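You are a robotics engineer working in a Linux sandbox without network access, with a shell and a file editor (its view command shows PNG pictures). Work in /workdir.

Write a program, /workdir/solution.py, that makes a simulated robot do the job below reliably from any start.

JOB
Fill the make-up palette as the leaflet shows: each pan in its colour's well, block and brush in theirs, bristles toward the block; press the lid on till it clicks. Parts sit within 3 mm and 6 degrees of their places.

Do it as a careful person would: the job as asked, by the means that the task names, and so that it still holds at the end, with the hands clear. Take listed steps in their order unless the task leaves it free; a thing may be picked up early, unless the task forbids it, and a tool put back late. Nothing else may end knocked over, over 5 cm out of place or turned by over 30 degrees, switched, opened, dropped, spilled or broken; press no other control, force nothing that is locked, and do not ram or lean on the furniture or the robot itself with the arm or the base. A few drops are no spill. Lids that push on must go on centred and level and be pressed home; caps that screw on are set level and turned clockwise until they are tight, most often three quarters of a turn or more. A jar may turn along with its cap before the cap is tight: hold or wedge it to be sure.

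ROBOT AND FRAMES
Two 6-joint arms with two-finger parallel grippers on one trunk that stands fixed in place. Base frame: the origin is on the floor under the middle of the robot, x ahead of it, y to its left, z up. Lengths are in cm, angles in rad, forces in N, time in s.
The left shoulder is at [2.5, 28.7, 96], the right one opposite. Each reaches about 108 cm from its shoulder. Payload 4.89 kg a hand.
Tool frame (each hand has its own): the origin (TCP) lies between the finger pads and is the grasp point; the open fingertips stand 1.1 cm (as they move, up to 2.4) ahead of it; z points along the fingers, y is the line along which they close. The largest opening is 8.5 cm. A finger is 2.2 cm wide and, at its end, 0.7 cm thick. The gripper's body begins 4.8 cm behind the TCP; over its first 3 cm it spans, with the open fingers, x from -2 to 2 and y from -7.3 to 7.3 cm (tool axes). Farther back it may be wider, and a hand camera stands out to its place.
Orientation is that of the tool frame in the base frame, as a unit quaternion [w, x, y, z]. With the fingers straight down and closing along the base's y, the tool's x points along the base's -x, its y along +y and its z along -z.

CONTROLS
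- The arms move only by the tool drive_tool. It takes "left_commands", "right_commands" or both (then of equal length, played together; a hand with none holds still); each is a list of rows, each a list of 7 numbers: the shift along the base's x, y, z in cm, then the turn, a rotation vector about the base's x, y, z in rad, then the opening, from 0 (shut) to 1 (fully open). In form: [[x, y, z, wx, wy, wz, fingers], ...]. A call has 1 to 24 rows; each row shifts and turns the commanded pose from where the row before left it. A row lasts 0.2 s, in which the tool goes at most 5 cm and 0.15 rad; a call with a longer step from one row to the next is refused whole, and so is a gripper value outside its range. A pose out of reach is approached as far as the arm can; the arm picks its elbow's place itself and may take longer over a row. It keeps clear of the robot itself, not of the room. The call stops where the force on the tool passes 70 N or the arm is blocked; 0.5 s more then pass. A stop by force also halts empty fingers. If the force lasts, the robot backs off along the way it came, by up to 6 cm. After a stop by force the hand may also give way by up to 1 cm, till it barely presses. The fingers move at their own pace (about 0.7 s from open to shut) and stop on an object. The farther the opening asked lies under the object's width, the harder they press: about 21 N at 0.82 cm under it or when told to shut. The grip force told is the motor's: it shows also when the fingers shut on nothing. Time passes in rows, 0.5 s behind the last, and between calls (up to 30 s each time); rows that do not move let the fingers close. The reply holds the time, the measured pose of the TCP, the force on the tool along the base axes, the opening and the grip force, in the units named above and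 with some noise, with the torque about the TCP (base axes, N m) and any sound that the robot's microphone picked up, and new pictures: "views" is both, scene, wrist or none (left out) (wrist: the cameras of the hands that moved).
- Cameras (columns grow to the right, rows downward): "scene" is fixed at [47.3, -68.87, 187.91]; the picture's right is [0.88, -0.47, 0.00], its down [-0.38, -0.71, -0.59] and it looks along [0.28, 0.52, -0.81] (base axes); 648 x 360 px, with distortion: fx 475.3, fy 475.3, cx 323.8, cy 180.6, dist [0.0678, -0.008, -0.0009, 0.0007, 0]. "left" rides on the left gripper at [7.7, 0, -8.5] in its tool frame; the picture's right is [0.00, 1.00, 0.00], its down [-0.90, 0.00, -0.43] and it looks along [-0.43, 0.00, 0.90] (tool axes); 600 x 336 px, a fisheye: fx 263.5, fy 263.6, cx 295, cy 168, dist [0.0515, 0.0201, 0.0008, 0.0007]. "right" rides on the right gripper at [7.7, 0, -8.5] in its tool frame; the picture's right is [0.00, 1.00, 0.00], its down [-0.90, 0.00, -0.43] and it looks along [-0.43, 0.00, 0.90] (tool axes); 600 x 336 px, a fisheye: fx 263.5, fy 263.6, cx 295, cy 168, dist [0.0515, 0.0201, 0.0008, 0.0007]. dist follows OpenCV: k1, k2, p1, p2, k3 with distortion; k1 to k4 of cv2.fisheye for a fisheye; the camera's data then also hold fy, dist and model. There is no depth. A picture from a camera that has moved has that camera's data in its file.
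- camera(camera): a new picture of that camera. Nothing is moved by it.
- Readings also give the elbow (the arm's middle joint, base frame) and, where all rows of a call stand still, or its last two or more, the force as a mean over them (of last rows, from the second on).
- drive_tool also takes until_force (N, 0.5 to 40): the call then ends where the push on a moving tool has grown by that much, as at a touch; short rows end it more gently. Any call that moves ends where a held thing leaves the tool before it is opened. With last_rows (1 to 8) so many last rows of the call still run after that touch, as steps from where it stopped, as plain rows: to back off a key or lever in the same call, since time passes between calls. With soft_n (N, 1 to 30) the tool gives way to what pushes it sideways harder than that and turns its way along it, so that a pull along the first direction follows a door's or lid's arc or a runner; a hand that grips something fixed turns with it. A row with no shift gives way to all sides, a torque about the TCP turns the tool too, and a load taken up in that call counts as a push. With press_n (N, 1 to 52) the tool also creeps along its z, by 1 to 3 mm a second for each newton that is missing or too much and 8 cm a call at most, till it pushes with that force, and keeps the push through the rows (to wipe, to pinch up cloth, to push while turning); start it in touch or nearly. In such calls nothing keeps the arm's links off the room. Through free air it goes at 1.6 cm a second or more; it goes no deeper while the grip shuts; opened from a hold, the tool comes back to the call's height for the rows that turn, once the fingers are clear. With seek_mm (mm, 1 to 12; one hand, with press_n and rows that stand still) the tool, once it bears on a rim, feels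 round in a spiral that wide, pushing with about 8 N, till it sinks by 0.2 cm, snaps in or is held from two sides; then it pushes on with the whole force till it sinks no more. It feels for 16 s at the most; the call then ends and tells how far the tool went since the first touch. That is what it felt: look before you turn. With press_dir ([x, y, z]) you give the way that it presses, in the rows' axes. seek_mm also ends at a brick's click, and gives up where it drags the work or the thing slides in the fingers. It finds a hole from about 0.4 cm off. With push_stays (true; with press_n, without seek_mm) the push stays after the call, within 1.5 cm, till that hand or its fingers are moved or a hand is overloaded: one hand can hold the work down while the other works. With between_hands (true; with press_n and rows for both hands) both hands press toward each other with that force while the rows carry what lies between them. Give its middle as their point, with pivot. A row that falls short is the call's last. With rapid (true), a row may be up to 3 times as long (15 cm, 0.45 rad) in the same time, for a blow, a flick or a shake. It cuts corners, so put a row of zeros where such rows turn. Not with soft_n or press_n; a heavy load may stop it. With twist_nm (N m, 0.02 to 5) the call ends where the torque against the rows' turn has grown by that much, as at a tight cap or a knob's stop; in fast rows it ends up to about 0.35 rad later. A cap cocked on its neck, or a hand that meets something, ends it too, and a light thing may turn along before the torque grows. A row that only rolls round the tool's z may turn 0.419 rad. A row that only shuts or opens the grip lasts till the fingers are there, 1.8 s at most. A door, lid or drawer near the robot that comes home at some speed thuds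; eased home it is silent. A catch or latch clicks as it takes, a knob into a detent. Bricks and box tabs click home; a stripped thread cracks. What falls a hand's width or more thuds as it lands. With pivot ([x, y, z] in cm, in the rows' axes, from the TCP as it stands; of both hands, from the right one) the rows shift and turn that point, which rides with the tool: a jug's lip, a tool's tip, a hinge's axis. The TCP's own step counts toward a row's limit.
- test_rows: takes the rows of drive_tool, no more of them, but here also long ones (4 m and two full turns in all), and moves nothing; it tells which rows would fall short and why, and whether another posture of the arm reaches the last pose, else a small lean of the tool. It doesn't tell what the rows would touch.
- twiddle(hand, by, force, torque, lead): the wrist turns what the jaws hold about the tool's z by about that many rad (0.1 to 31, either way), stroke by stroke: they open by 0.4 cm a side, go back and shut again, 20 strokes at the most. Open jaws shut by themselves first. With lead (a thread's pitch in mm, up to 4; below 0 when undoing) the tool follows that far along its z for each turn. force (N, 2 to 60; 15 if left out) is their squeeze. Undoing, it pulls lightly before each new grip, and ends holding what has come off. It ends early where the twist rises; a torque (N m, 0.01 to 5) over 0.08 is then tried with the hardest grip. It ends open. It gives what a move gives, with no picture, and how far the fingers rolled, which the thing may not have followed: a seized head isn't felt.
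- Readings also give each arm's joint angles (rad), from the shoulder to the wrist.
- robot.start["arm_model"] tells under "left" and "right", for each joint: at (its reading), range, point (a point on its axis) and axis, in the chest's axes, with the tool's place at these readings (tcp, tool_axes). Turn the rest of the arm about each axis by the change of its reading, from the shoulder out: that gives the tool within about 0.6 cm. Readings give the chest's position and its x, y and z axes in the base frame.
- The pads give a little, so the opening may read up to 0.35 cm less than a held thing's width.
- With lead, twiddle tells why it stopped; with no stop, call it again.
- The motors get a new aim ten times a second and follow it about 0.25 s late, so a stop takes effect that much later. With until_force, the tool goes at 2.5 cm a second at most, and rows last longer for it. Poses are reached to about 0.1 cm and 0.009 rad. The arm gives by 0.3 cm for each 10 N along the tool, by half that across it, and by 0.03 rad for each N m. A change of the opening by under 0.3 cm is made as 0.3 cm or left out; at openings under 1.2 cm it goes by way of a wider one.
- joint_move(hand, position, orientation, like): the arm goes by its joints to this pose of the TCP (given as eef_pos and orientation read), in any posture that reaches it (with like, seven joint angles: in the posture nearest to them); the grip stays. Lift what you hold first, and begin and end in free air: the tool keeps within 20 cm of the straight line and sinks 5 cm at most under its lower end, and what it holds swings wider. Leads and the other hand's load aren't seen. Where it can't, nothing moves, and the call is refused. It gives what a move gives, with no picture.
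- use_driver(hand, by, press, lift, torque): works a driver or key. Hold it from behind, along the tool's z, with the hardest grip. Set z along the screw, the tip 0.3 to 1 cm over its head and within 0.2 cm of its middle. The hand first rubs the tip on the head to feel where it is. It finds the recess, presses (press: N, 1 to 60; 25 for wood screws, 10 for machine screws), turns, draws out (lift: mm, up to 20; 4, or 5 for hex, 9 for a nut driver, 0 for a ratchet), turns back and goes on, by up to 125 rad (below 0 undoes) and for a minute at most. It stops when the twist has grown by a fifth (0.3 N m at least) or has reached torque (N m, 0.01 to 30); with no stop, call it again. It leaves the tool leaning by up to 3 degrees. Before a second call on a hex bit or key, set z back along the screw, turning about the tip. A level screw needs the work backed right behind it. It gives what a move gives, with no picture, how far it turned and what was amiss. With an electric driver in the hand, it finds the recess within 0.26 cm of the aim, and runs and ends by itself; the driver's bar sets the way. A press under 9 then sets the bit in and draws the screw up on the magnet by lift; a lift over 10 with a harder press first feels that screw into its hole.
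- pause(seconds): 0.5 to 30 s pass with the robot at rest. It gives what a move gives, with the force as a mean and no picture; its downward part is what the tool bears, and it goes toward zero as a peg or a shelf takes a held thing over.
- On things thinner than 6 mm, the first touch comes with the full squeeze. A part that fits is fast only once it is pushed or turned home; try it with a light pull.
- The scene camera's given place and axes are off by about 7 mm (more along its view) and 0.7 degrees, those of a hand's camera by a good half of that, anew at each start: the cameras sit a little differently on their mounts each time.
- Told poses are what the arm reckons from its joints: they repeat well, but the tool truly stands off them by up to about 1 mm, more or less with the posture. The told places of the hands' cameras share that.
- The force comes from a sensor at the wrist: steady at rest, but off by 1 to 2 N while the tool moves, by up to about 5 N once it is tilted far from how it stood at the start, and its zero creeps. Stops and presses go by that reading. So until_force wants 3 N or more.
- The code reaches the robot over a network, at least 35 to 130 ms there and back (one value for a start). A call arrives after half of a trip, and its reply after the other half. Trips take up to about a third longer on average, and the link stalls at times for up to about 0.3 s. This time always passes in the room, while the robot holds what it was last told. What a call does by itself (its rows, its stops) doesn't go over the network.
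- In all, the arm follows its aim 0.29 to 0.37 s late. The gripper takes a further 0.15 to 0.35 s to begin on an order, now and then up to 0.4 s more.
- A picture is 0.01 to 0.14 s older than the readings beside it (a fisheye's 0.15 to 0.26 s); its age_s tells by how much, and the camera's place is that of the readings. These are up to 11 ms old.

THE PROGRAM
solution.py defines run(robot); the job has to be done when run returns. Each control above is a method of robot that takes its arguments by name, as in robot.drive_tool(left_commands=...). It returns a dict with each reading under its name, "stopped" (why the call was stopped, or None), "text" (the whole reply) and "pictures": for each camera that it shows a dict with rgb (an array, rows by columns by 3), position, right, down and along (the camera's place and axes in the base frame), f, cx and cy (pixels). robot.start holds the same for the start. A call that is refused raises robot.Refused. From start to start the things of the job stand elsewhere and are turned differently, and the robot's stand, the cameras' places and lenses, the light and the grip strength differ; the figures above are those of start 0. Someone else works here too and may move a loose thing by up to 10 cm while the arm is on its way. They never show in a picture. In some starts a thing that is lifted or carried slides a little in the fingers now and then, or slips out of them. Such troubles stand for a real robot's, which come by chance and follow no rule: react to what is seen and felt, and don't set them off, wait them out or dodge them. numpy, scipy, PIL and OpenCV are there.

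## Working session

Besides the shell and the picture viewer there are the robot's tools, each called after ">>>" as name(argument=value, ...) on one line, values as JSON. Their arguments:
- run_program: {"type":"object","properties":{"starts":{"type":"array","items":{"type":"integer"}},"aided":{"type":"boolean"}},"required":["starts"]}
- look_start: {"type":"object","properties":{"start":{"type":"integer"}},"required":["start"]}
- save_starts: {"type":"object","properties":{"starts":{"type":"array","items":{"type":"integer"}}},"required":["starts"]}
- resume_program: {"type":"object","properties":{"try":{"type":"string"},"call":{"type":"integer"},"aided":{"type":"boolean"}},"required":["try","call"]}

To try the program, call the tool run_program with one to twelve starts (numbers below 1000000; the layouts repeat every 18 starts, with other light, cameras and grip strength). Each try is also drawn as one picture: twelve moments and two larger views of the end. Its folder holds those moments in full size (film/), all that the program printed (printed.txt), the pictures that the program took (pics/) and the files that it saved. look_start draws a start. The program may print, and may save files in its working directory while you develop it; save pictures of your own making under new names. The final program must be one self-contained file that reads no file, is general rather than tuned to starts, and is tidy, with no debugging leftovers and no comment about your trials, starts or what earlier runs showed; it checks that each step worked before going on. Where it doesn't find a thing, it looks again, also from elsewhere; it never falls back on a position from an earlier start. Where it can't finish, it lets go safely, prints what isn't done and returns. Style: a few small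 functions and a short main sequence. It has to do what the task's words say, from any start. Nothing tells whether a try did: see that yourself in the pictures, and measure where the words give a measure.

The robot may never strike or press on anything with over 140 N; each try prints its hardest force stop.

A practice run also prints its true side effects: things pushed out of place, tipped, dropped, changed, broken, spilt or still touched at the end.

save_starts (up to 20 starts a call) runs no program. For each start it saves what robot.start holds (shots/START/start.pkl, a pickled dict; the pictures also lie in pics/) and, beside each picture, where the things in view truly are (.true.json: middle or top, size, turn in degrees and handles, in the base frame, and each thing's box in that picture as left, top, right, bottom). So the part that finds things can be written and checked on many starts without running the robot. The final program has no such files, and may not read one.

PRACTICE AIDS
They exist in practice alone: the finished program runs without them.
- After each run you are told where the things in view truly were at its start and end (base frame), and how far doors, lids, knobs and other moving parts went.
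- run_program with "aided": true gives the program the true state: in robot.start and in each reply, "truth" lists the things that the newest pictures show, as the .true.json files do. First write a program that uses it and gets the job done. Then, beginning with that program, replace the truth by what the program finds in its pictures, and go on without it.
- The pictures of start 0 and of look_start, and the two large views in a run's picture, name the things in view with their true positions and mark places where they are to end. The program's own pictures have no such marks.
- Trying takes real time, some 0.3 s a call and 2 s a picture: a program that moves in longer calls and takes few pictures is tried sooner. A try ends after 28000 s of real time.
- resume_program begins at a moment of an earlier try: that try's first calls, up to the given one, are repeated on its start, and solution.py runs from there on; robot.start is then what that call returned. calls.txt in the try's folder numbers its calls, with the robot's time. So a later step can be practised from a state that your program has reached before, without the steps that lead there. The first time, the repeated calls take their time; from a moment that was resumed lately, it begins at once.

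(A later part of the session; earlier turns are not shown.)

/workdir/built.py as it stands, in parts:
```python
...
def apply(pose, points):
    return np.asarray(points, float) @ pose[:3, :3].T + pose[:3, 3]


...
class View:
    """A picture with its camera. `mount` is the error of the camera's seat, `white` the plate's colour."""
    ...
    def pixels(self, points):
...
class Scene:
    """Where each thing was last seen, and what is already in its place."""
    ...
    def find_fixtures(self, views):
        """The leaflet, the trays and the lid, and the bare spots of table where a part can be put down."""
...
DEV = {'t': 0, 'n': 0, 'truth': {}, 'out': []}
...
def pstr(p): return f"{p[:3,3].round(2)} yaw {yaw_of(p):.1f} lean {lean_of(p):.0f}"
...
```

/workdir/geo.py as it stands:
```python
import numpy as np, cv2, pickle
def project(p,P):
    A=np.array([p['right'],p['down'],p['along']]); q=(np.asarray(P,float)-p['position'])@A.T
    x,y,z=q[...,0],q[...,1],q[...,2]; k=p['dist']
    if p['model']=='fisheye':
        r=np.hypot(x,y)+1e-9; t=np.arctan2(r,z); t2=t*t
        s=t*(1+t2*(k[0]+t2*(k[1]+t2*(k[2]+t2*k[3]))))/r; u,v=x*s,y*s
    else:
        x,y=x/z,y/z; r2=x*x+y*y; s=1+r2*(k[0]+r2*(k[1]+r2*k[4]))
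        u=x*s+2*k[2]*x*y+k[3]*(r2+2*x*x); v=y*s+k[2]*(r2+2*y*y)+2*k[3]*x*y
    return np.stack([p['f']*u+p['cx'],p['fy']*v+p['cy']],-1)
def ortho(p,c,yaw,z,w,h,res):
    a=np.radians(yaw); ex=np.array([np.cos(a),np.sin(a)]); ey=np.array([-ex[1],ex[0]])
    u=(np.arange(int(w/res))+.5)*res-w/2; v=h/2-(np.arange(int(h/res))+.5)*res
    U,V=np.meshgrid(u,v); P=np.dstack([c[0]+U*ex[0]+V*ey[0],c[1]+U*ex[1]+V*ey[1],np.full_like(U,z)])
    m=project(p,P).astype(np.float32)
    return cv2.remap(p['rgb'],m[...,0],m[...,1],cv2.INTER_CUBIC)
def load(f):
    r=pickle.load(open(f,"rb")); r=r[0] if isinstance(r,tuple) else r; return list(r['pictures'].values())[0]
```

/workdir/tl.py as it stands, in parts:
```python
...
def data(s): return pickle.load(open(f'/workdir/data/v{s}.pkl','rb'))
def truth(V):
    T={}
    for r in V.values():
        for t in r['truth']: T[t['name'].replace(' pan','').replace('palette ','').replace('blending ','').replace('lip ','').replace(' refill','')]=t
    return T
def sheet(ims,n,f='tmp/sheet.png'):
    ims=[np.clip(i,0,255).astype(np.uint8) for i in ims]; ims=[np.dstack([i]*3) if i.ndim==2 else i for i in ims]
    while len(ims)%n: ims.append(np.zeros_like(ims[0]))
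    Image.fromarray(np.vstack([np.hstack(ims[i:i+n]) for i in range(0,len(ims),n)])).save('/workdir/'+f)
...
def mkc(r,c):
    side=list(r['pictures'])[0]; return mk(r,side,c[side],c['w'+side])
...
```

View /workdir/tmp/sheet.png

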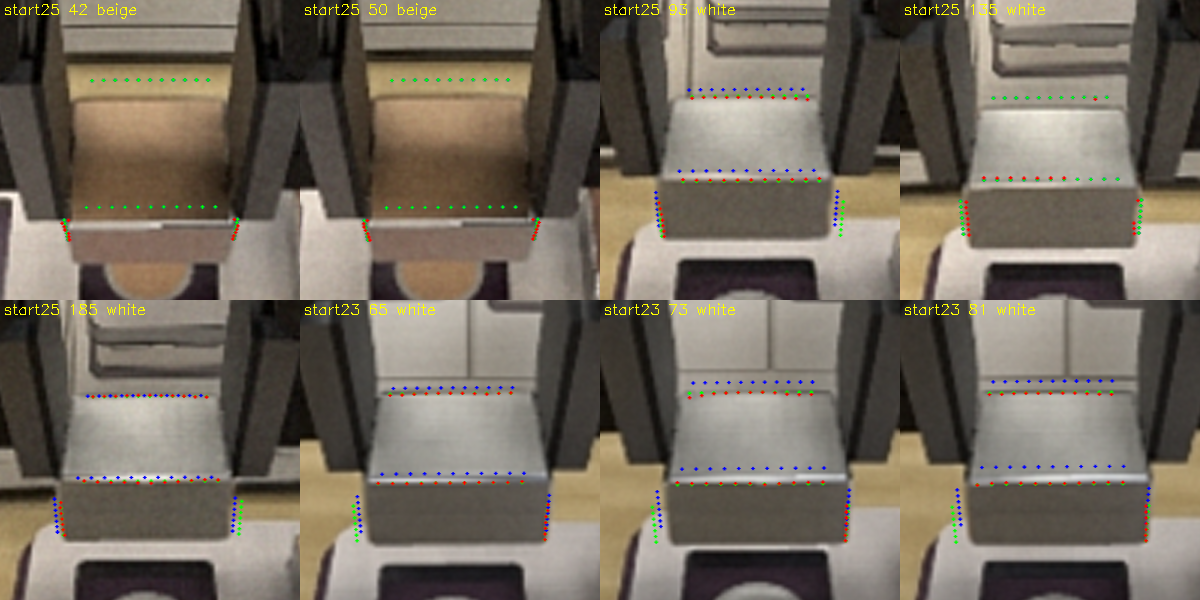

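```bash
cd /workdir; grep -n "3\.43\|2\.33" *.py | head; head -c 1500 m3.py; echo; head -c 900 m2.py; echo; grep -h "sits brush" runs/014*/log.txt | grep -v "\[0, 0, 0\]" | cut -c1-150 | head -14; grep -h "keep lid" runs/014_start18/log.txt | cut -c1-120 | sed -n 3,12p; awk '$1>=109 && $1<=124' runs/014_start18/log.txt | grep -v "sits\|keep" | grep "yellow\|down\|gap\|aim" | cut -c1-150
```

```text
built.py:30:SEAT.update(block=(8.6, 3.8, WELL_FLOOR, 0), brush=(8.6, -3.43, PLATE_TOP, 90), lid=(0, 0, 0.8, 0))
solution.py:30:SEAT.update(block=(8.6, 3.8, WELL_FLOOR, 0), brush=(8.6, -3.43, PLATE_TOP, 90), lid=(0, 0, 0.8, 0))
from m1 import *
ims=[]
for n,z in [('lid1',74.0),('lid2',74.0)]:
    p=corrected(load(D+n+'.pkl'),dL)
    ims.append(grid(ortho(p,(69.9,18.8),-92,z,28,18,1/40),1/40))
cv2.imwrite('tmp/a.png',np.vstack(ims)[:,:,::-1])
ims=[]
for n in ['lid0','lid1','lid2','lid3','lid4','lid5']:
    p=corrected(load(D+n+'.pkl'),dL)
    ims.append(grid(ortho(p,(69.9,18.8),-92,77.8,8,4,1/80),1/80))
cv2.imwrite('tmp/b.png',np.vstack([np.hstack(ims[i*2:i*2+2]) for i in range(3)])[:,:,::-1])

from geo import *
from cal0 import corrected
D='runs/006_start7/'
L=lambda n: cv2.rotate(load(f'{D}{n}.pkl')['rgb'],cv2.ROTATE_180)
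cv2.imwrite('tmp/a.png',np.vstack([cv2.resize(L(n)[60:260,150:450],None,fx=3.5,fy=3.5,interpolation=cv2.INTER_CUBIC) for n in ('leaf4','leaf5')])[:,:,::-1])

192  549s  sits brush 0.98 0.02 0.3 [1] [ 0.01 -0.02  0.  ] [0.  0.  0.3] E[0.12 0.19 0.19] -0
205  586s  sits brush 0.86 0.08 4.1 [0, 1, 1] [-0.03  0.06  0.05] [4.  1.  0.1] E[-0.07 -0.1   0.19] -0
331 1017s  sits brush 0.48 0.44 19.6 [1, 1, 0] [-0.21 -0.38  0.08] [-19.1  -4.1   2.4] E[ 1.28 -0.24 -0.5 ] -0 tilt44
381 1185s  sits brush 0.47 0.41 22.4 [1, 1, 0] [-0.09 -0.38  0.14] [-22.2  -2.7   1.1] E[ 1.22 -0.18 -0.5 ] 0 tilt46
423 1332s  sits brush 0.35 0.65 24.7 [1, 1, 0] [-0.35 -0.54  0.01] [-24.4  -3.9   3.2] E[ 1.39 -0.24 -0.5 ] -0 tilt47
207  555s  sits brush 1.00 0.07 0.5 [1] [0.07 0.   0.  ] [ 0.   0.  -0.5] E[-0.09  0.1   0.05] 0
219  585s  sits brush 0.89 0.13 1.9 [1, 1, 1] [0.11 0.05 0.03] [ 1.8  0.3 -0.4] E[-0.17  0.11  0.05] 0
217  643s  sits brush 1.00 0.08 0.2 [1] [ 0.07 -0.03  0.  ] [ 0.   0.  -0.2] E[-0.   -0.05  0.01] 1
229  674s  sits brush 0.86 0.12 2.0 [1, 1, 1] [ 0.11 -0.02  0.03] [-1.5  1.3 -0.3] E[-0.08 -0.1   0.01] 1
189  531s  sits brush 0.95 0.07 0.3 [1] [-0.02  0.07  0.  ] [ 0.   0.  -0.3] E[ 0.1  -0.11  0.06] 1
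203  567s  sits brush 0.88 0.09 0.9 [1, 1, 1] [ 0.08 -0.04  0.03] [-0.1  0.9 -0.4] E[0.09 0.01 0.06] 0
287  880s  sits brush 0.89 0.11 0.1 [1] [0.11 0.02 0.  ] [ 0.   0.  -0.1] E[-0.08 -0.01 -0.04] -0
300  914s  sits brush 0.87 0.15 0.9 [1, 1, 1] [0.15 0.01 0.02] [-0.1  0.9 -0.1] E[-0.28 -0.05 -0.04] -0
221  630s keep lid 0.46 [84.63 12.46 74.19] yaw -93.1 lean 0 E[-2.67  4.66  0.19] -1 tilt8
221  630s keep lid 0.21 [86.55  0.4  74.19] yaw -90.2 lean 0 E[-0.75 -7.4   0.19] 2 tilt8
221  630s keep lid 0.12 [81.04  8.87 74.19] yaw 82.1 lean 0 E[-6.26  1.07  0.19] -6 tilt8
221  630s keep lid 0.27 [113.19  -9.55  74.19] yaw -74.4 lean 0 E[ 25.89 -17.35   0.19] 18 tilt8
221  630s keep lid 0.32 [84.92 15.79 74.19] yaw -88.8 lean 0 E[-2.38  7.99  0.19] 3 tilt8
221  630s keep lid 0.20 [97.28 21.26 74.19] yaw -0.4 lean 0 E[ 9.98 13.46  0.19] -88 tilt8
221  630s keep lid 0.51 [85.19 -1.17 74.19] yaw -92.3 lean 0 E[-2.11 -8.97  0.19] -0 tilt8
221  630s keep lid 0.29 [97.15 -6.06 74.19] yaw -2.8 lean 0 E[  9.85 -13.86   0.19] 89 tilt8
239  708s keep lid 0.50 [84.58 12.52 74.19] yaw -92.8 lean 0 E[-2.72  4.72  0.19] -1 tilt8
239  708s keep lid 0.25 [97.32 23.92 74.19] yaw -92.8 lean 0 E[10.02 16.12  0.19] -1 tilt8
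109  304s MOVE yellow L5/-13>-0c4.2
110  309s  part yellow 0.86 [78.94 36.53 74.59] yaw -12.0 lean 0 E[-0.06  0.03  0.24] 1
110  309s  aim [ 0.   -0.05  0.  ] [0.  0.  0.6] room 0.56
112  312s  down [-0.05  0.03  0.03] [ 0.1  0.2 -0. ] False [0.4, -0.3, -0.3]
113  314s  gap 1.87 0.1 [-0.7, -1.1, 3.8]
115  317s TROUBLE the fingers did not get round the yellow
124  344s  part yellow 0.74 [78.95 36.54 74.59] yaw -12.1 lean 0 E[-0.05  0.04  0.24] 1
124  344s MOVE yellow L25/-12>-0c3.8
```

```bash
cd /workdir; ls runs/006_start7/*.pkl runs/005_start7/*.pkl 2>/dev/null | xargs -n1 basename | tr '\n' ' '; cat geo.py | head -40; python3 - <<'E'
from geo import *
import glob
D='runs/006_start7/'
fs=sorted(glob.glob(D+'leaf*.pkl')); print(fs)
ims=[cv2.rotate(load(f)['rgb'],cv2.ROTATE_180) for f in fs]
while len(ims)%2: ims.append(ims[0]*0)
cv2.imwrite('tmp/a.png',np.vstack([np.hstack(ims[i:i+2]) for i in range(0,len(ims),2)])[:,:,::-1])
E
```

```text
beige0.pkl beige1.pkl beige2.pkl beige3.pkl beige4.pkl black0.pkl black1.pkl black2.pkl black3.pkl black4.pkl blue0.pkl blue1.pkl blue2.pkl blue3.pkl blue4.pkl red0.pkl red1.pkl red2.pkl red3.pkl red4.pkl teal0.pkl teal1.pkl teal2.pkl teal3.pkl teal4.pkl yellow0.pkl yellow1.pkl yellow2.pkl yellow3.pkl yellow4.pkl brush0.pkl brush1.pkl brush2.pkl leaf0.pkl leaf1.pkl leaf2.pkl leaf3.pkl leaf4.pkl leaf5.pkl lid0.pkl lid1.pkl lid2.pkl lid3.pkl lid4.pkl lid5.pkl peg0.pkl peg1.pkl peg2.pkl peg3.pkl import numpy as np, cv2, pickle
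def project(p,P):
    A=np.array([p['right'],p['down'],p['along']]); q=(np.asarray(P,float)-p['position'])@A.T
    x,y,z=q[...,0],q[...,1],q[...,2]; k=p['dist']
    if p['model']=='fisheye':
        r=np.hypot(x,y)+1e-9; t=np.arctan2(r,z); t2=t*t
        s=t*(1+t2*(k[0]+t2*(k[1]+t2*(k[2]+t2*k[3]))))/r; u,v=x*s,y*s
    else:
        x,y=x/z,y/z; r2=x*x+y*y; s=1+r2*(k[0]+r2*(k[1]+r2*k[4]))
        u=x*s+2*k[2]*x*y+k[3]*(r2+2*x*x); v=y*s+k[2]*(r2+2*y*y)+2*k[3]*x*y
    return np.stack([p['f']*u+p['cx'],p['fy']*v+p['cy']],-1)
def ortho(p,c,yaw,z,w,h,res):
    a=np.radians(yaw); ex=np.array([np.cos(a),np.sin(a)]); ey=np.array([-ex[1],ex[0]])
    u=(np.arange(int(w/res))+.5)*res-w/2; v=h/2-(np.arange(int(h/res))+.5)*res
    U,V=np.meshgrid(u,v); P=np.dstack([c[0]+U*ex[0]+V*ey[0],c[1]+U*ex[1]+V*ey[1],np.full_like(U,z)])
    m=project(p,P).astype(np.float32)
    return cv2.remap(p['rgb'],m[...,0],m[...,1],cv2.INTER_CUBIC)
def load(f):
    r=pickle.load(open(f,"rb")); r=r[0] if isinstance(r,tuple) else r; return list(r['pictures'].values())[0]
['runs/006_start7/leaf0.pkl', 'runs/006_start7/leaf1.pkl', 'runs/006_start7/leaf2.pkl', 'runs/006_start7/leaf3.pkl', 'runs/006_start7/leaf4.pkl', 'runs/006_start7/leaf5.pkl']
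```

View /workdir/tmp/a.png

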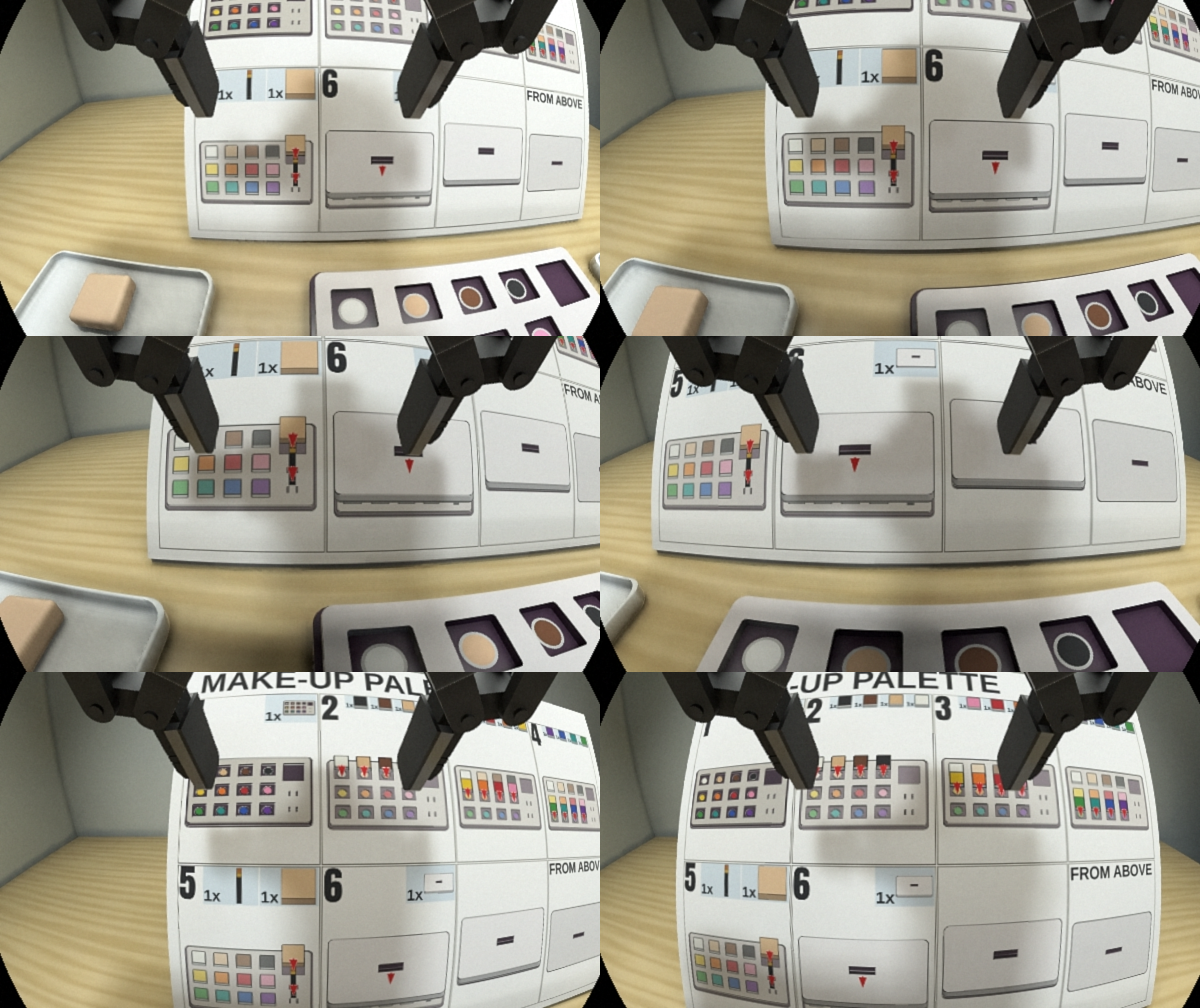

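```bash
cd /workdir; python3 - <<'E'
from rp import *
T=truth(data(7)); print(T['brush']); print(T['case']); print(T['block'])
import geo
from scipy.optimize import least_squares
D='runs/005_start7/' if os.path.exists('runs/005_start7/leaf2.pkl') else 'runs/006_start7/'
ims=[]
sc=Scene(); C=pickle.load(open('data/cal.pkl','rb')); V=data(7); sc.poses['case']=C[7]['case']; DEV['quiet']=True
sc.find_fixtures([mkc(V[k],C[7]) for k in ('sL0','sL1','sR0','sR1')]); L=sc.poses['leaflet']; print(pstr(L))
for n in ('leaf1','leaf2'):
    p=geo.load(D+n+'.pkl'); v=View(p)
    u,w=np.meshgrid(np.arange(21,9.5,-.02),np.arange(10.5,2,-.02))
    P=apply(L,np.dstack([w*np.sin(np.radians(20)),u,w*np.cos(np.radians(20))]))
    m=v.pixels(P).astype(np.float32); ims.append(cv2.remap(p['rgb'],m[...,0],m[...,1],cv2.INTER_LANCZOS4))
sheet([cv2.resize(i,None,fx=1.0,fy=1.0) for i in ims],2)
E
```

```text
{'name': 'lip brush', 'centre': [90.6, -7.9, 75.0], 'size': [1.0, 7.2, 1.2], 'yaw': -4.0, 'tilt': 0, 'foot_top_z': [74.4, 75.6]}
{'name': 'palette case', 'centre': [88.4, 14.6, 75.0], 'size': [24.4, 15.2, 2.0], 'yaw': -90.0, 'tilt': 0, 'foot_top_z': [74.0, 76.0]}
{'name': 'blending block', 'centre': [91.8, 41.5, 75.1], 'size': [4.0, 4.0, 1.5], 'yaw': -84.0, 'tilt': 0, 'foot_top_z': [74.4, 75.9]}
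[99.36 16.18 74.  ] yaw 0.0 lean 0
```

View /workdir/tmp/sheet.png

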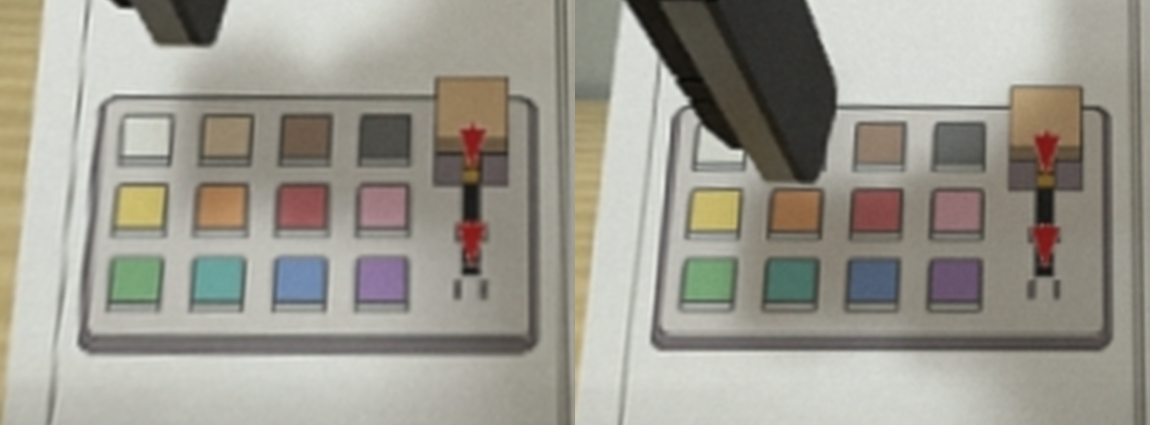

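```bash
cd /workdir/src; wc -l *.py; cat a_base.py b_see.py
```

```text
  122 a_base.py
   38 arm.py
  402 b_see.py
  189 c_scene.py
  173 d_arm.py
   37 dev.py
  110 e_plan.py
  312 f_steps.py
 1383 total
"""Fill the make-up palette as its leaflet shows and press the lid on.

Lengths are in cm and angles in degrees. A pose is a 4x4 matrix; a thing's own
frame has its origin in the middle of its underside.
"""
import itertools
from collections import Counter, defaultdict, namedtuple
from contextlib import suppress

import cv2
import numpy as np
from scipy.ndimage import gaussian_filter1d, grey_closing, maximum_filter, minimum_filter
from scipy.optimize import least_squares
from scipy.spatial.transform import Rotation

# ----------------------------------------------------------------- the things

LEAFLET_ROWS = (('black', 'brown', 'beige', 'white'),
                ('pink', 'red', 'orange', 'yellow'),
                ('purple', 'blue', 'teal', 'green'))
PANS = [name for row in LEAFLET_ROWS for name in row]
PARTS = PANS + ['brush', 'block']
TRAYS = ['left tray', 'right tray']
SIZE = {**dict.fromkeys(PANS, (2.8, 2.8, 1.3)), **dict.fromkeys(TRAYS, (16, 24, 1.27)),
        'block': (4, 4, 1.5), 'brush': (5, 1, 1.2), 'case': (24.4, 15.2, 1.2), 'lid': (24.4, 15.2, 2.4)}
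PLATE_TOP, PLATE_HALF, WELL_FLOOR, WELL_PLAY = 1.2, (11.85, 7.27), 0.7, 0.07
# Places in the case's frame: x, y, z and yaw. The brush's bristles point along its own x.
SEAT = {name: (3.8 - 4.4 * i, 4.4 - 4.4 * j, WELL_FLOOR, 0)
        for j, row in enumerate(LEAFLET_ROWS) for i, name in enumerate(row)}
SEAT.update(block=(8.6, 3.8, WELL_FLOOR, 0), brush=(8.6, -3.43, PLATE_TOP, 90), lid=(0, 0, 0.8, 0))
SAME_AFTER = {**dict.fromkeys(PANS + ['block'], 90), 'lid': 180, 'brush': 360}
PEGS, PEG_HALF, PEG_TOP = list(itertools.product((7.9, 9.3), (-1.3, -4.7))), (0.15, 0.3), 2.0
BRISTLE_TIP = 4.7
HANDLE_HALF, HANDLE_TOP = (2.5, 0.5), 3.75
TRAY_FLOOR, TRAY_WALL = 0.4, 0.4
LEAFLET_HALF_WIDTH, LEAFLET_LEAN = 21, 20
USUAL_TABLE = 74.0

# Red, green and blue as a share of the case's light plate.
COLOUR = {'black': (0.30, 0.31, 0.32), 'brown': (0.54, 0.39, 0.31), 'beige': (0.88, 0.76, 0.62),
          'white': (1.10, 1.14, 1.15), 'pink': (1.04, 0.74, 0.89), 'red': (0.86, 0.34, 0.37),
          'orange': (1.03, 0.63, 0.34), 'yellow': (0.96, 0.84, 0.30), 'purple': (0.64, 0.46, 0.88),
          'blue': (0.35, 0.50, 0.91), 'teal': (0.31, 0.69, 0.70), 'green': (0.43, 0.80, 0.46),
          'block': (1.05, 0.99, 0.86), 'bristles': (0.76, 0.55, 0.37), 'handle': (0.41, 0.34, 0.41)}


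# ------------------------------------------------------------------- geometry

def turn(axis, angle):
    return Rotation.from_euler(axis, angle, degrees=True).as_matrix()


def frame(place=(0, 0, 0), axes=np.eye(3)):
    pose = np.eye(4)
    pose[:3, :3], pose[:3, 3] = axes, place
    return pose


def flat(x, y, z, yaw=0):
    return frame((x, y, z), turn('z', yaw))


def nudge(step):
    """The pose of a shift and a rotation vector."""
    return frame(step[:3], Rotation.from_rotvec(step[3:6]).as_matrix())


def apply(pose, points):
    return np.asarray(points, float) @ pose[:3, :3].T + pose[:3, 3]


def inverse(pose):
    return frame(-pose[:3, 3] @ pose[:3, :3], pose[:3, :3].T)


def yaw_of(pose):
    return np.degrees(np.arctan2(pose[1, 0] - pose[0, 1], pose[0, 0] + pose[1, 1]))


def lean_of(pose):
    return np.degrees(np.arccos(min(pose[2, 2], 1)))


def distance(one, other):
    """Between two poses, in plan."""
    return np.linalg.norm(one[:2, 3] - other[:2, 3])


def wrap(angle, period=360):
    return (angle + period / 2) % period - period / 2


def grid(half_x, half_y, step):
    """Points of a plane, as an array of rows (y) by columns (x) by 3."""
    nx, ny = round(half_x / step), round(half_y / step)
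    x, y = np.meshgrid(np.arange(-nx, nx + 1) * step, np.arange(-ny, ny + 1) * step)
    return np.dstack([x, y, np.zeros_like(x)])


def outside(points, half, centre=(0, 0)):
    """How far points lie outside a rectangle, in plan; negative within."""
    over = np.abs(points[..., :2] - centre) - half[:2]
    return np.linalg.norm(np.maximum(over, 0), axis=-1) + np.minimum(over.max(-1), 0)


def rectangle(centre, half, spacing, corner=0.3, sign=1):
    """Points along a level rectangle's sides, each with its outward normal: n by 6."""
    edges = []
    for across, side in itertools.product((0, 1), (-1, 1)):
        reach = half[1 - across] - corner
        for along in np.linspace(-reach, reach, max(2, round(2 * reach / spacing) + 1)):
            edge = np.r_[centre, 0., 0, 0]
            edge[across] += side * half[across]
            edge[1 - across] += along
            edge[3 + across] = side * sign
            edges.append(edge)
    return np.array(edges)


def tip_length(gap):
    """How far the fingertips stand ahead of the TCP."""
    return np.interp(gap, (2.8, 4.3, 6.5, 8.5), (2.37, 2.19, 1.75, 1.05))
# ------------------------------------------------------------------- pictures

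class View:
    """A picture with its camera. `mount` is the error of the camera's seat, `white` the plate's colour."""

    def __init__(self, picture, mount=np.eye(4), white=200, tool=None, gap=0):
        self.lens, self.mount, self.white, self.tool, self.gap = picture, mount, white, tool, gap
        self.rgb = picture['rgb'].astype(np.float32)
        self.told = frame(picture['position'], np.array([picture[k] for k in ('right', 'down', 'along')]).T)

    def eye(self):
        return (self.told @ self.mount)[:3, 3]

    def spot(self, height):
        """The point at this height that the camera looks at."""
        return self.eye() + self.told[:3, 2] * (height - self.eye()[2]) / self.told[2, 2]

    def pixels(self, points):
        x, y, z = np.moveaxis(apply(inverse(self.told @ self.mount), points), -1, 0)
        lens, k = self.lens, self.lens['dist']
        if lens.get('model') == 'fisheye':
            radius = np.hypot(x, y) + 1e-9
            angle = np.minimum(np.arctan2(radius, z), 1.5)
            scale = angle * np.polyval([*k[::-1], 1], angle ** 2) / radius
            u, v = x * scale, y * scale
        else:
            x, y = x / z, y / z
            square = x * x + y * y
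            scale = np.polyval([k[4], k[1], k[0], 1], np.minimum(square, 2))
            u = x * scale + 2 * k[2] * x * y + k[3] * (square + 2 * x * x)
            v = y * scale + 2 * k[3] * x * y + k[2] * (square + 2 * y * y)
        return np.stack([lens['f'] * u + lens['cx'], lens['fy'] * v + lens['cy']], -1)

    def sample(self, pixels):
        where = pixels.astype(np.float32).reshape(len(pixels), -1, 2)
        colours = cv2.remap(self.rgb, where, None, cv2.INTER_CUBIC, borderMode=cv2.BORDER_REPLICATE)
        return ((np.maximum(colours, 0) + 8) / self.white).astype(np.float32).reshape(*pixels.shape[:-1], 3)

    def colours(self, points):
        return self.sample(self.pixels(points))

    def sees(self, points):
        """Which points lie in the picture and not behind the camera's own fingers."""
        pixels, size = self.pixels(points), np.array(self.rgb.shape[1::-1])
        seen = ((pixels > 3) & (pixels < size - 4)).all(-1) & (np.linalg.norm(pixels - size / 2, axis=-1) < 305)
        if self.tool is None:
            return seen
        eye = apply(inverse(self.tool), self.eye())
        ray = apply(inverse(self.tool), points) - eye
        for face in (1.2, -1.2):
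            share = (face - eye[0]) / np.minimum(ray[..., 0], -1e-6)
            side = np.abs(eye[1] + share * ray[..., 1]) - self.gap / 2
            back = tip_length(self.gap) + 0.15 - eye[2] - share * ray[..., 2]
            finger = (back > 0) & (side > -0.15) & (side < 1.1 + 0.35 * back)
            seen &= ~((share < 1) & (finger | (back > np.where(side < 0, 4.4, 3.7))))
        return seen


def likeness(colours, name, richer=0.3):
    """From 1 for a named colour in any usual light to 0 for another one. Cameras differ in saturation by `richer`."""
    change, tint = np.log(colours / COLOUR[name]), np.log(COLOUR[name]) - np.log(COLOUR[name]).mean()
    shade = change.mean(-1)
    hue = change - shade[..., None]
    excused = (richer * hue @ tint) ** 2 / (richer ** 2 * tint @ tint + 0.09 ** 2)
    return np.exp(-0.5 * (((hue ** 2).sum(-1) - excused) / 0.09 ** 2 + (shade / 0.5) ** 2))


def colour_name(colour):
    return max(PANS, key=lambda name: likeness(colour, name))


def warmth(colours):
    """About 0 on white things and 1 on the wooden table."""
    return np.log(colours[..., 0] / colours[..., 2]) / 0.4


# -------------------------------------------------------------- fitting edges
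# Each of the first functions turns colour profiles, taken across an edge from
# within, into a signal that rises where the edge lies.

def darker(profiles):
    return -profiles.mean(-1)


def lighter(profiles):
    return np.minimum(profiles.mean(-1), 0.6)


def warmer(profiles):
    return 0.3 * np.clip(warmth(profiles), 0, 1)


def dark_line(profiles):
    shade = np.log(profiles.mean(-1))
    return 0.25 * np.cumsum(np.maximum(grey_closing(shade, (1, 29)) - shade, 0), axis=1)


def leaving(colour):
    """The edge of a face of this colour, whatever lies beyond it."""
    def signal(profiles):
        change = np.log(profiles / colour)
        shade = change.mean(-1, keepdims=True)
        return 0.3 * np.tanh(np.linalg.norm(change - 0.4 * shade, axis=-1) / 0.45)
    return signal


def find_edges(view, pose, edges, signal, reach):
    """Look up to `reach` to either side of a model's edge points for the edge in the picture.

    Gives the model's points that were found, their pixels and the edge's normals there.
    """
    points, normals = apply(pose, edges[:, :3]), edges[:, 3:] @ pose[:3, :3].T
    at = view.pixels(points)
    along = view.pixels(points + 0.01 * np.cross(pose[:3, 2], normals)) - at
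    along /= np.linalg.norm(along, axis=1, keepdims=True) + 1e-12
    across = along[:, ::-1] * (1, -1)
    scale = ((view.pixels(points + 0.01 * normals) - at) * across).sum(1) / 0.01
    across *= np.sign(scale)[:, None]
    limit = np.clip(reach * np.abs(scale), 2, 25)
    steps = np.arange(-limit.max() - 5, limit.max() + 5, 0.25)
    lines = at[:, None] + steps[:, None] * across[:, None]
    profiles = sum(view.sample(lines + k * along[:, None]) for k in (-1.5, 0, 1.5)) / 3
    slope = 4 * gaussian_filter1d(signal(profiles), 2.0, axis=1, order=1)
    peaks = (slope == maximum_filter(slope, (1, 5))) & (np.abs(steps) <= limit[:, None])
    best, rows = np.where(peaks, slope, 0).argmax(1).clip(1, len(steps) - 2), np.arange(len(at))
    before, top, after = (slope[rows, best + k] for k in (-1, 0, 1))
    offset = steps[best] + 0.125 * (before - after) / np.minimum(before - 2 * top + after, -1e-6)
    good = peaks[rows, best] & (top > 0.012) & view.sees(points)
    return edges[good, :3], (at + offset[:, None] * across)[good], across[good]


def misfit(view, pose, found):
    """How far, in pixels, the found edges lie outside the model's."""
    points, pixels, normals = found
    return ((pixels - view.pixels(apply(pose, points))) * normals).sum(1)


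LEVEL = np.array([1, 1, 0, 0, 0, 0.3])
SPACE = np.array([1, 1, 1, 0.3, 0.3, 0.3])
IN_FINGERS = np.array([0.2, 0.06, 0.03, 0.003, 0.02, 0.003])


def fit(views, guess, model, reaches, doubt=LEVEL):
    """Move a model until its edges lie on the pictures'. Gives its pose and the share that fits.

    `model(view, pose)` lists edges with their signals. `doubt` is how far the guess may be off in
    its three shifts and three turns (rad). Blur makes all edges seem a little farther in or out;
    that much is fitted along.
    """
    x = np.zeros(7)
    for reach in reaches:
        pose = guess @ nudge(x[:6] * doubt)
        wanted = [(view, edges, signal) for view in views for edges, signal in model(view, pose)]
        found = [(view, find_edges(view, pose, edges, signal, reach)) for view, edges, signal in wanted]

        def errors(x):
            return np.concatenate([misfit(view, guess @ nudge(x[:6] * doubt), hits) - x[6] for view, hits in found])

        x = least_squares(lambda x: np.r_[soften(errors(x), 0.4 + 3 * reach), x], x).x
    pose = guess @ nudge(x[:6] * doubt)
    visible = sum(max(view.sees(apply(pose, edges[:, :3])).sum(), 0.3 * len(edges)) for view, edges, _ in wanted)
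    return pose, (np.abs(errors(x)) < 1.2).sum() / visible


def soften(errors, scale):
    """Residuals whose squares grow only slowly beyond `scale`, so that strays count little."""
    return np.sign(errors) * scale * np.sqrt(np.log1p((errors / scale) ** 2))


# --------------------------------------------------------------------- models

def silhouette(view, pose, half, bottom, top, spacing, corner):
    """A box's outline: the foot of the sides that face the camera and the top of the others."""
    edges = rectangle((0, 0, top), half, spacing, corner)
    edges[((apply(inverse(pose), view.eye()) - edges[:, :3]) * edges[:, 3:]).sum(1) > 0, 2] = bottom
    return edges


def face_colour(view, pose, height):
    return np.median(view.colours(apply(pose, grid(0.7, 0.7, 0.1) + (0, 0, height))), axis=(0, 1))


def pan_model(view, pose):
    return [(rectangle((0, 0, 1.3), (1.315, 1.315), 0.2), leaving(face_colour(view, pose, 1.3)))]


def block_model(view, pose):
    return [(rectangle((0, 0, 1.42), (1.9, 1.9), 0.25, 0.5), leaving(face_colour(view, pose, 1.5)))]


def brush_model(view, pose):
    return [(silhouette(view, pose, (2.48, 0.48), 0.05, 1.15, 0.2, 0.2), lighter)]


def lid_model(view, pose):
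    return [(rectangle((0, 0, 0.1), (12.15, 7.55), 0.4, 1.3), dark_line),
            (silhouette(view, pose, HANDLE_HALF, 2.45, HANDLE_TOP - 0.05, 0.15, 0.25), lighter)]


def tray_model(view, pose):
    return [(silhouette(view, pose, (8, 12), 0.3, 1.2, 0.5, 1.8), warmer)]


def case_model(filled=()):
    """The light plate's outline and its empty wells."""
    edges = [rectangle((0, 0, PLATE_TOP), PLATE_HALF, 0.6, corner=1.2)]
    for name in PANS + ['block']:
        if name not in filled:
            half = (SIZE[name][0] + WELL_PLAY) / 2
            edges.append(rectangle((*SEAT[name][:2], PLATE_TOP), (half, half), 0.5, corner=0.4, sign=-1))
    return lambda view, pose: [(np.vstack(edges), darker)]


def held_model(name):
    """Between the fingers a top's sides lie in shade, so the outline of the side toward the camera stands in."""
    def model(view, pose):
        (rim, top), = MODEL[name](view, pose)
        half, near = SIZE[name][0] / 2, np.sign(apply(inverse(pose), view.eye())[0])
        front = leaving(np.median(view.colours(apply(pose, grid(0, 0.9, 0.2) + (near * half, 0, 0.45))), axis=(0, 1)))
        flanks = np.array([(near * (half - 0.1), side * view.gap / 2, z, 0, side, 0)
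                           for side in (-1, 1) for z in np.linspace(0.25, 0.9, 7)])
        if name in PANS:
            return [(rim[rim[:, 3] != 0], top), (flanks, front)]
        foot = rectangle((0, 0, 0.06), (half - 0.06, half), 0.2, 0.6)
        return [(rim[rim[:, 3] == -near], top), (np.vstack([foot[foot[:, 3] == near], flanks]), front)]
    return MODEL[name] if name in ('brush', 'lid') else model


MODEL = {**dict.fromkeys(PANS, pan_model), **dict.fromkeys(TRAYS, tray_model),
         'block': block_model, 'brush': brush_model, 'lid': lid_model}


# ------------------------------------------------------------------ searching

def plane(centre, half, height, step):
    return grid(*half, step) + (*centre[:2], height)


def spun(image, yaw, flags=0):
    """A map of the table turned about its middle."""
    size = np.array(image.shape[1::-1])
    spin = cv2.getRotationMatrix2D(tuple((size - 1) / 2), float(yaw), 1)
    return cv2.warpAffine(image, spin, tuple(size), flags=cv2.INTER_LINEAR | flags, borderMode=cv2.BORDER_REPLICATE)


def search(views, points, skip, maps, patterns, yaws, height):
    """Slide and turn patterns over a level plane as the views show it. Gives the best score and pose.

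    `maps(colours)` gives one map for each of `patterns(local points)`. A pattern is a pair of masks:
    where its map should be high and where low. `skip` marks points that belong to other things.
    `height` is that of the plane above the thing's underside.
    """
    step = points[0, 1, 0] - points[0, 0, 0]
    seen = [view.sees(points) & ~skip for view in views]
    layers = sum(np.array(maps(view.colours(points))) * mask for view, mask in zip(views, seen))
    layers, known = np.float32(layers / np.maximum(sum(seen), 1)), np.float32(sum(seen) > 0)
    around = grid(23, 23, step)
    radius = np.linalg.norm(around[np.any(patterns(around), axis=(0, 1))], axis=-1).max()
    kernels = [[np.float32(mask / mask.sum()) for mask in masks] for masks in patterns(grid(radius, radius, step))]

    def mean(layer, kernel):
        total, share = (cv2.filter2D(image, -1, kernel, borderType=cv2.BORDER_CONSTANT) for image in (layer, known))
        return total / np.maximum(share, 1e-3), share

    best = -1, None
    for yaw in yaws:
        score = 1
        for layer, pair in zip(layers, kernels):
            (high, share), (low, other) = (mean(layer, spun(kernel, -yaw)) for kernel in pair)
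            score = score * np.maximum(high - low, 0) * np.clip(np.minimum(share, other) / 0.8, 0, 1) ** 2
        if score.max() > best[0]:
            best = score.max(), flat(*points.reshape(-1, 3)[score.argmax()] - (0, 0, height), yaw)
    return best


def search_case(view, points, yaws):
    """The best match of the light plate with its dark wells and rim, as score and pose."""
    step = points[0, 1, 0] - points[0, 0, 0]
    shade, seen = view.colours(points).min(-1), view.sees(points)
    shade[~seen] = np.median(shade)
    shade -= cv2.GaussianBlur(shade, (0, 0), 3 / step)
    local = grid(14.5, 14.5, step)
    rim = outside(local, PLATE_HALF)
    wells = np.min([outside(local, np.array(SIZE[name]) / 2, SEAT[name][:2]) for name in PANS + ['block']], axis=0)
    plate, inside = cv2.GaussianBlur(np.float32((rim < 0) & (wells > 0)), (0, 0), 1), rim < 0.3
    pattern, best = (plate - plate[inside].mean()) * inside, (-1, None)
    for yaw in yaws:
        match, energy = (cv2.filter2D(image, -1, spun(np.float32(kernel), -yaw), borderType=cv2.BORDER_CONSTANT)
                         for image, kernel in ((shade, pattern), (shade ** 2, inside)))
        score = match / np.sqrt((energy + 0.003 * inside.sum()) * (pattern ** 2).sum())
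        if score.max() > best[0]:
            best = score.max(), flat(*points.reshape(-1, 3)[score.argmax()] - (0, 0, PLATE_TOP), yaw)
    return best


def wood(colours):
    return np.clip(warmth(colours), 0, 1)


def search_tray(views, points, skip):
    def patterns(local):
        rim = outside(local, (8, 12))
        return [((rim > 0) & (rim < 1.5), (rim < 0) & (rim > -1.5))]

    return search(views, points, skip, lambda colours: [wood(colours)], patterns, range(-90, 90, 3), 1.0)


def search_leaflet(views, points, skip):
    """The leaflet's foot is a long line with wood before it and beside both ends. Its x points back."""
    def patterns(local):
        back, along = local[..., 0], local[..., 1]
        front, foot, span = np.abs(back + 0.6) < 0.6, np.abs(back - 0.6) < 0.6, np.abs(along) < LEAFLET_HALF_WIDTH
        ends = [np.abs(along - side * LEAFLET_HALF_WIDTH) < 2 for side in (-1, 1)]
        return [(front & span, foot & span)] + [(foot & end & ~span, foot & end & span) for end in ends]

    score, pose = search(views, points, skip, lambda colours: [wood(colours)] * 3, patterns, range(-20, 21), 0)
    return score ** (1 / 3), pose


def darkness(colours):
    """How much darker than their surroundings narrow things are; glints on them don't count."""
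    shade = minimum_filter(np.log(colours.mean(-1)), 3)
    return np.clip(grey_closing(shade, 17) - shade, 0, 0.8)


def search_brush(views, points, skip):
    def patterns(local):
        handle, tuft = outside(local, (2.4, 0.45)), outside(local, (0.5, 0.35), (BRISTLE_TIP - 0.6, 0))
        return [(handle < 0, (handle > 0.6) & (handle < 1.4)), (tuft < 0, (tuft > 0.4) & (tuft < 1))]

    return search(views, points, skip, lambda colours: [darkness(colours), likeness(colours, 'bristles', 0)],
                  patterns, range(-180, 180, 8), SIZE['brush'][2] / 2)


def search_lid(views, points, skip):
    """The clear lid is found by its purple handle."""
    def patterns(local):
        handle = outside(local, HANDLE_HALF)
        return [(handle < 0, (handle > 0.6) & (handle < 1.6))] * 2

    return search(views, points, skip, lambda colours: [darkness(colours), likeness(colours, 'handle')],
                  patterns, range(-90, 90, 3), HANDLE_TOP - 0.3)


def squareness(shade, size):
    """High in the middle of an upright square, `size` pixels wide, with four edges and a plain inside."""
    length, inner, sides = round(0.75 * size), (round(0.68 * size),) * 2, []
    for axis in (0, 1):
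        mean = cv2.blur(shade, (1, length) if axis else (length, 1))
        slope = np.linalg.norm(np.roll(mean, 1, axis) - np.roll(mean, -1, axis), axis=-1)
        slope = maximum_filter(slope, (1, 3) if axis else (3, 1))
        sides += [np.roll(slope, side * round(size / 2), axis) for side in (-1, 1)]
    edge = 4 / sum(1 / (side + 1e-3) for side in sides)
    spread = np.sqrt(np.maximum(cv2.blur(shade ** 2, inner) - cv2.blur(shade, inner) ** 2, 0).sum(-1))
    return edge / (edge + 0.1 + 2 * spread)


def search_squares(view, points, zones, names):
    """For each of these pans, or for the block: the best square of its colour in each zone, as name, score and pose."""
    size = round(0.96 * SIZE[names[0]][0] / (points[0, 1, 0] - points[0, 0, 0]))
    colours, yaws = view.colours(points), np.arange(-45, 45, 6)
    shade = np.log(colours + 0.06)
    scores = np.array([spun(squareness(spun(shade, yaw), size), yaw, cv2.WARP_INVERSE_MAP) for yaw in yaws])
    whole = cv2.blur(np.float32(view.sees(points)), (size, size), borderType=cv2.BORDER_CONSTANT) > 0.97
    best, face = scores.max(0) * whole, cv2.blur(colours, (size // 2,) * 2)
    for name in names:
        for score in best * np.sqrt(likeness(face, name)) * zones:
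            row, column = np.unravel_index(score.argmax(), score.shape)
            yaw = yaws[scores[:, row, column].argmax()]
            yield name, score[row, column], flat(*points[row, column] - (0, 0, SIZE[name][2]), yaw)


def calibrate(views, case):
    """Fit a hand camera's mount to several of its pictures of the empty case, whose height is known.

    Gives the mount, the case's pose and the views that agree.
    """
    model, found = case_model(), {}
    near = plane(case[:3, 3], (16, 16), case[2, 3] + PLATE_TOP, 0.25)
    for view in views:
        view.mount = np.eye(4)
        guess = search_case(view, near, yaw_of(case) + np.arange(-3, 4))[1]
        pose, share = fit([view], guess, model, (0.6, 0.4, 0.2), SPACE)
        if share > 0.7 and distance(pose, case) < 2.2:
            found[view] = find_edges(view, pose, *model(view, pose)[0], 0.15)

    def errors(x):
        for view in views:
            view.mount = nudge(x[:6])
        return [misfit(view, case @ flat(x[6], x[7], 0, x[8]), hits) - x[9] for view, hits in found.items()]

    def residuals(x):
        return np.concatenate(errors(x) + [x * (1, 1, 1, 50, 50, 50, 0.01, 0.01, 0.01, 1)])

    x = least_squares(residuals, least_squares(residuals, np.zeros(10)).x, loss='cauchy', f_scale=0.6).x
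    agreeing = [view for view, misses in zip(found, errors(x)) if np.median(np.abs(misses)) < 0.7]
    return nudge(x[:6]), case @ flat(x[6], x[7], 0, x[8]), agreeing


def plate_colour(views, case):
    points = apply(case, rectangle((0, 0, PLATE_TOP), (11.35, 6.7), 0.5)[:, :3])
    return np.median(np.vstack([(view.colours(points) * view.white)[view.sees(points)] for view in views]), axis=0)
```

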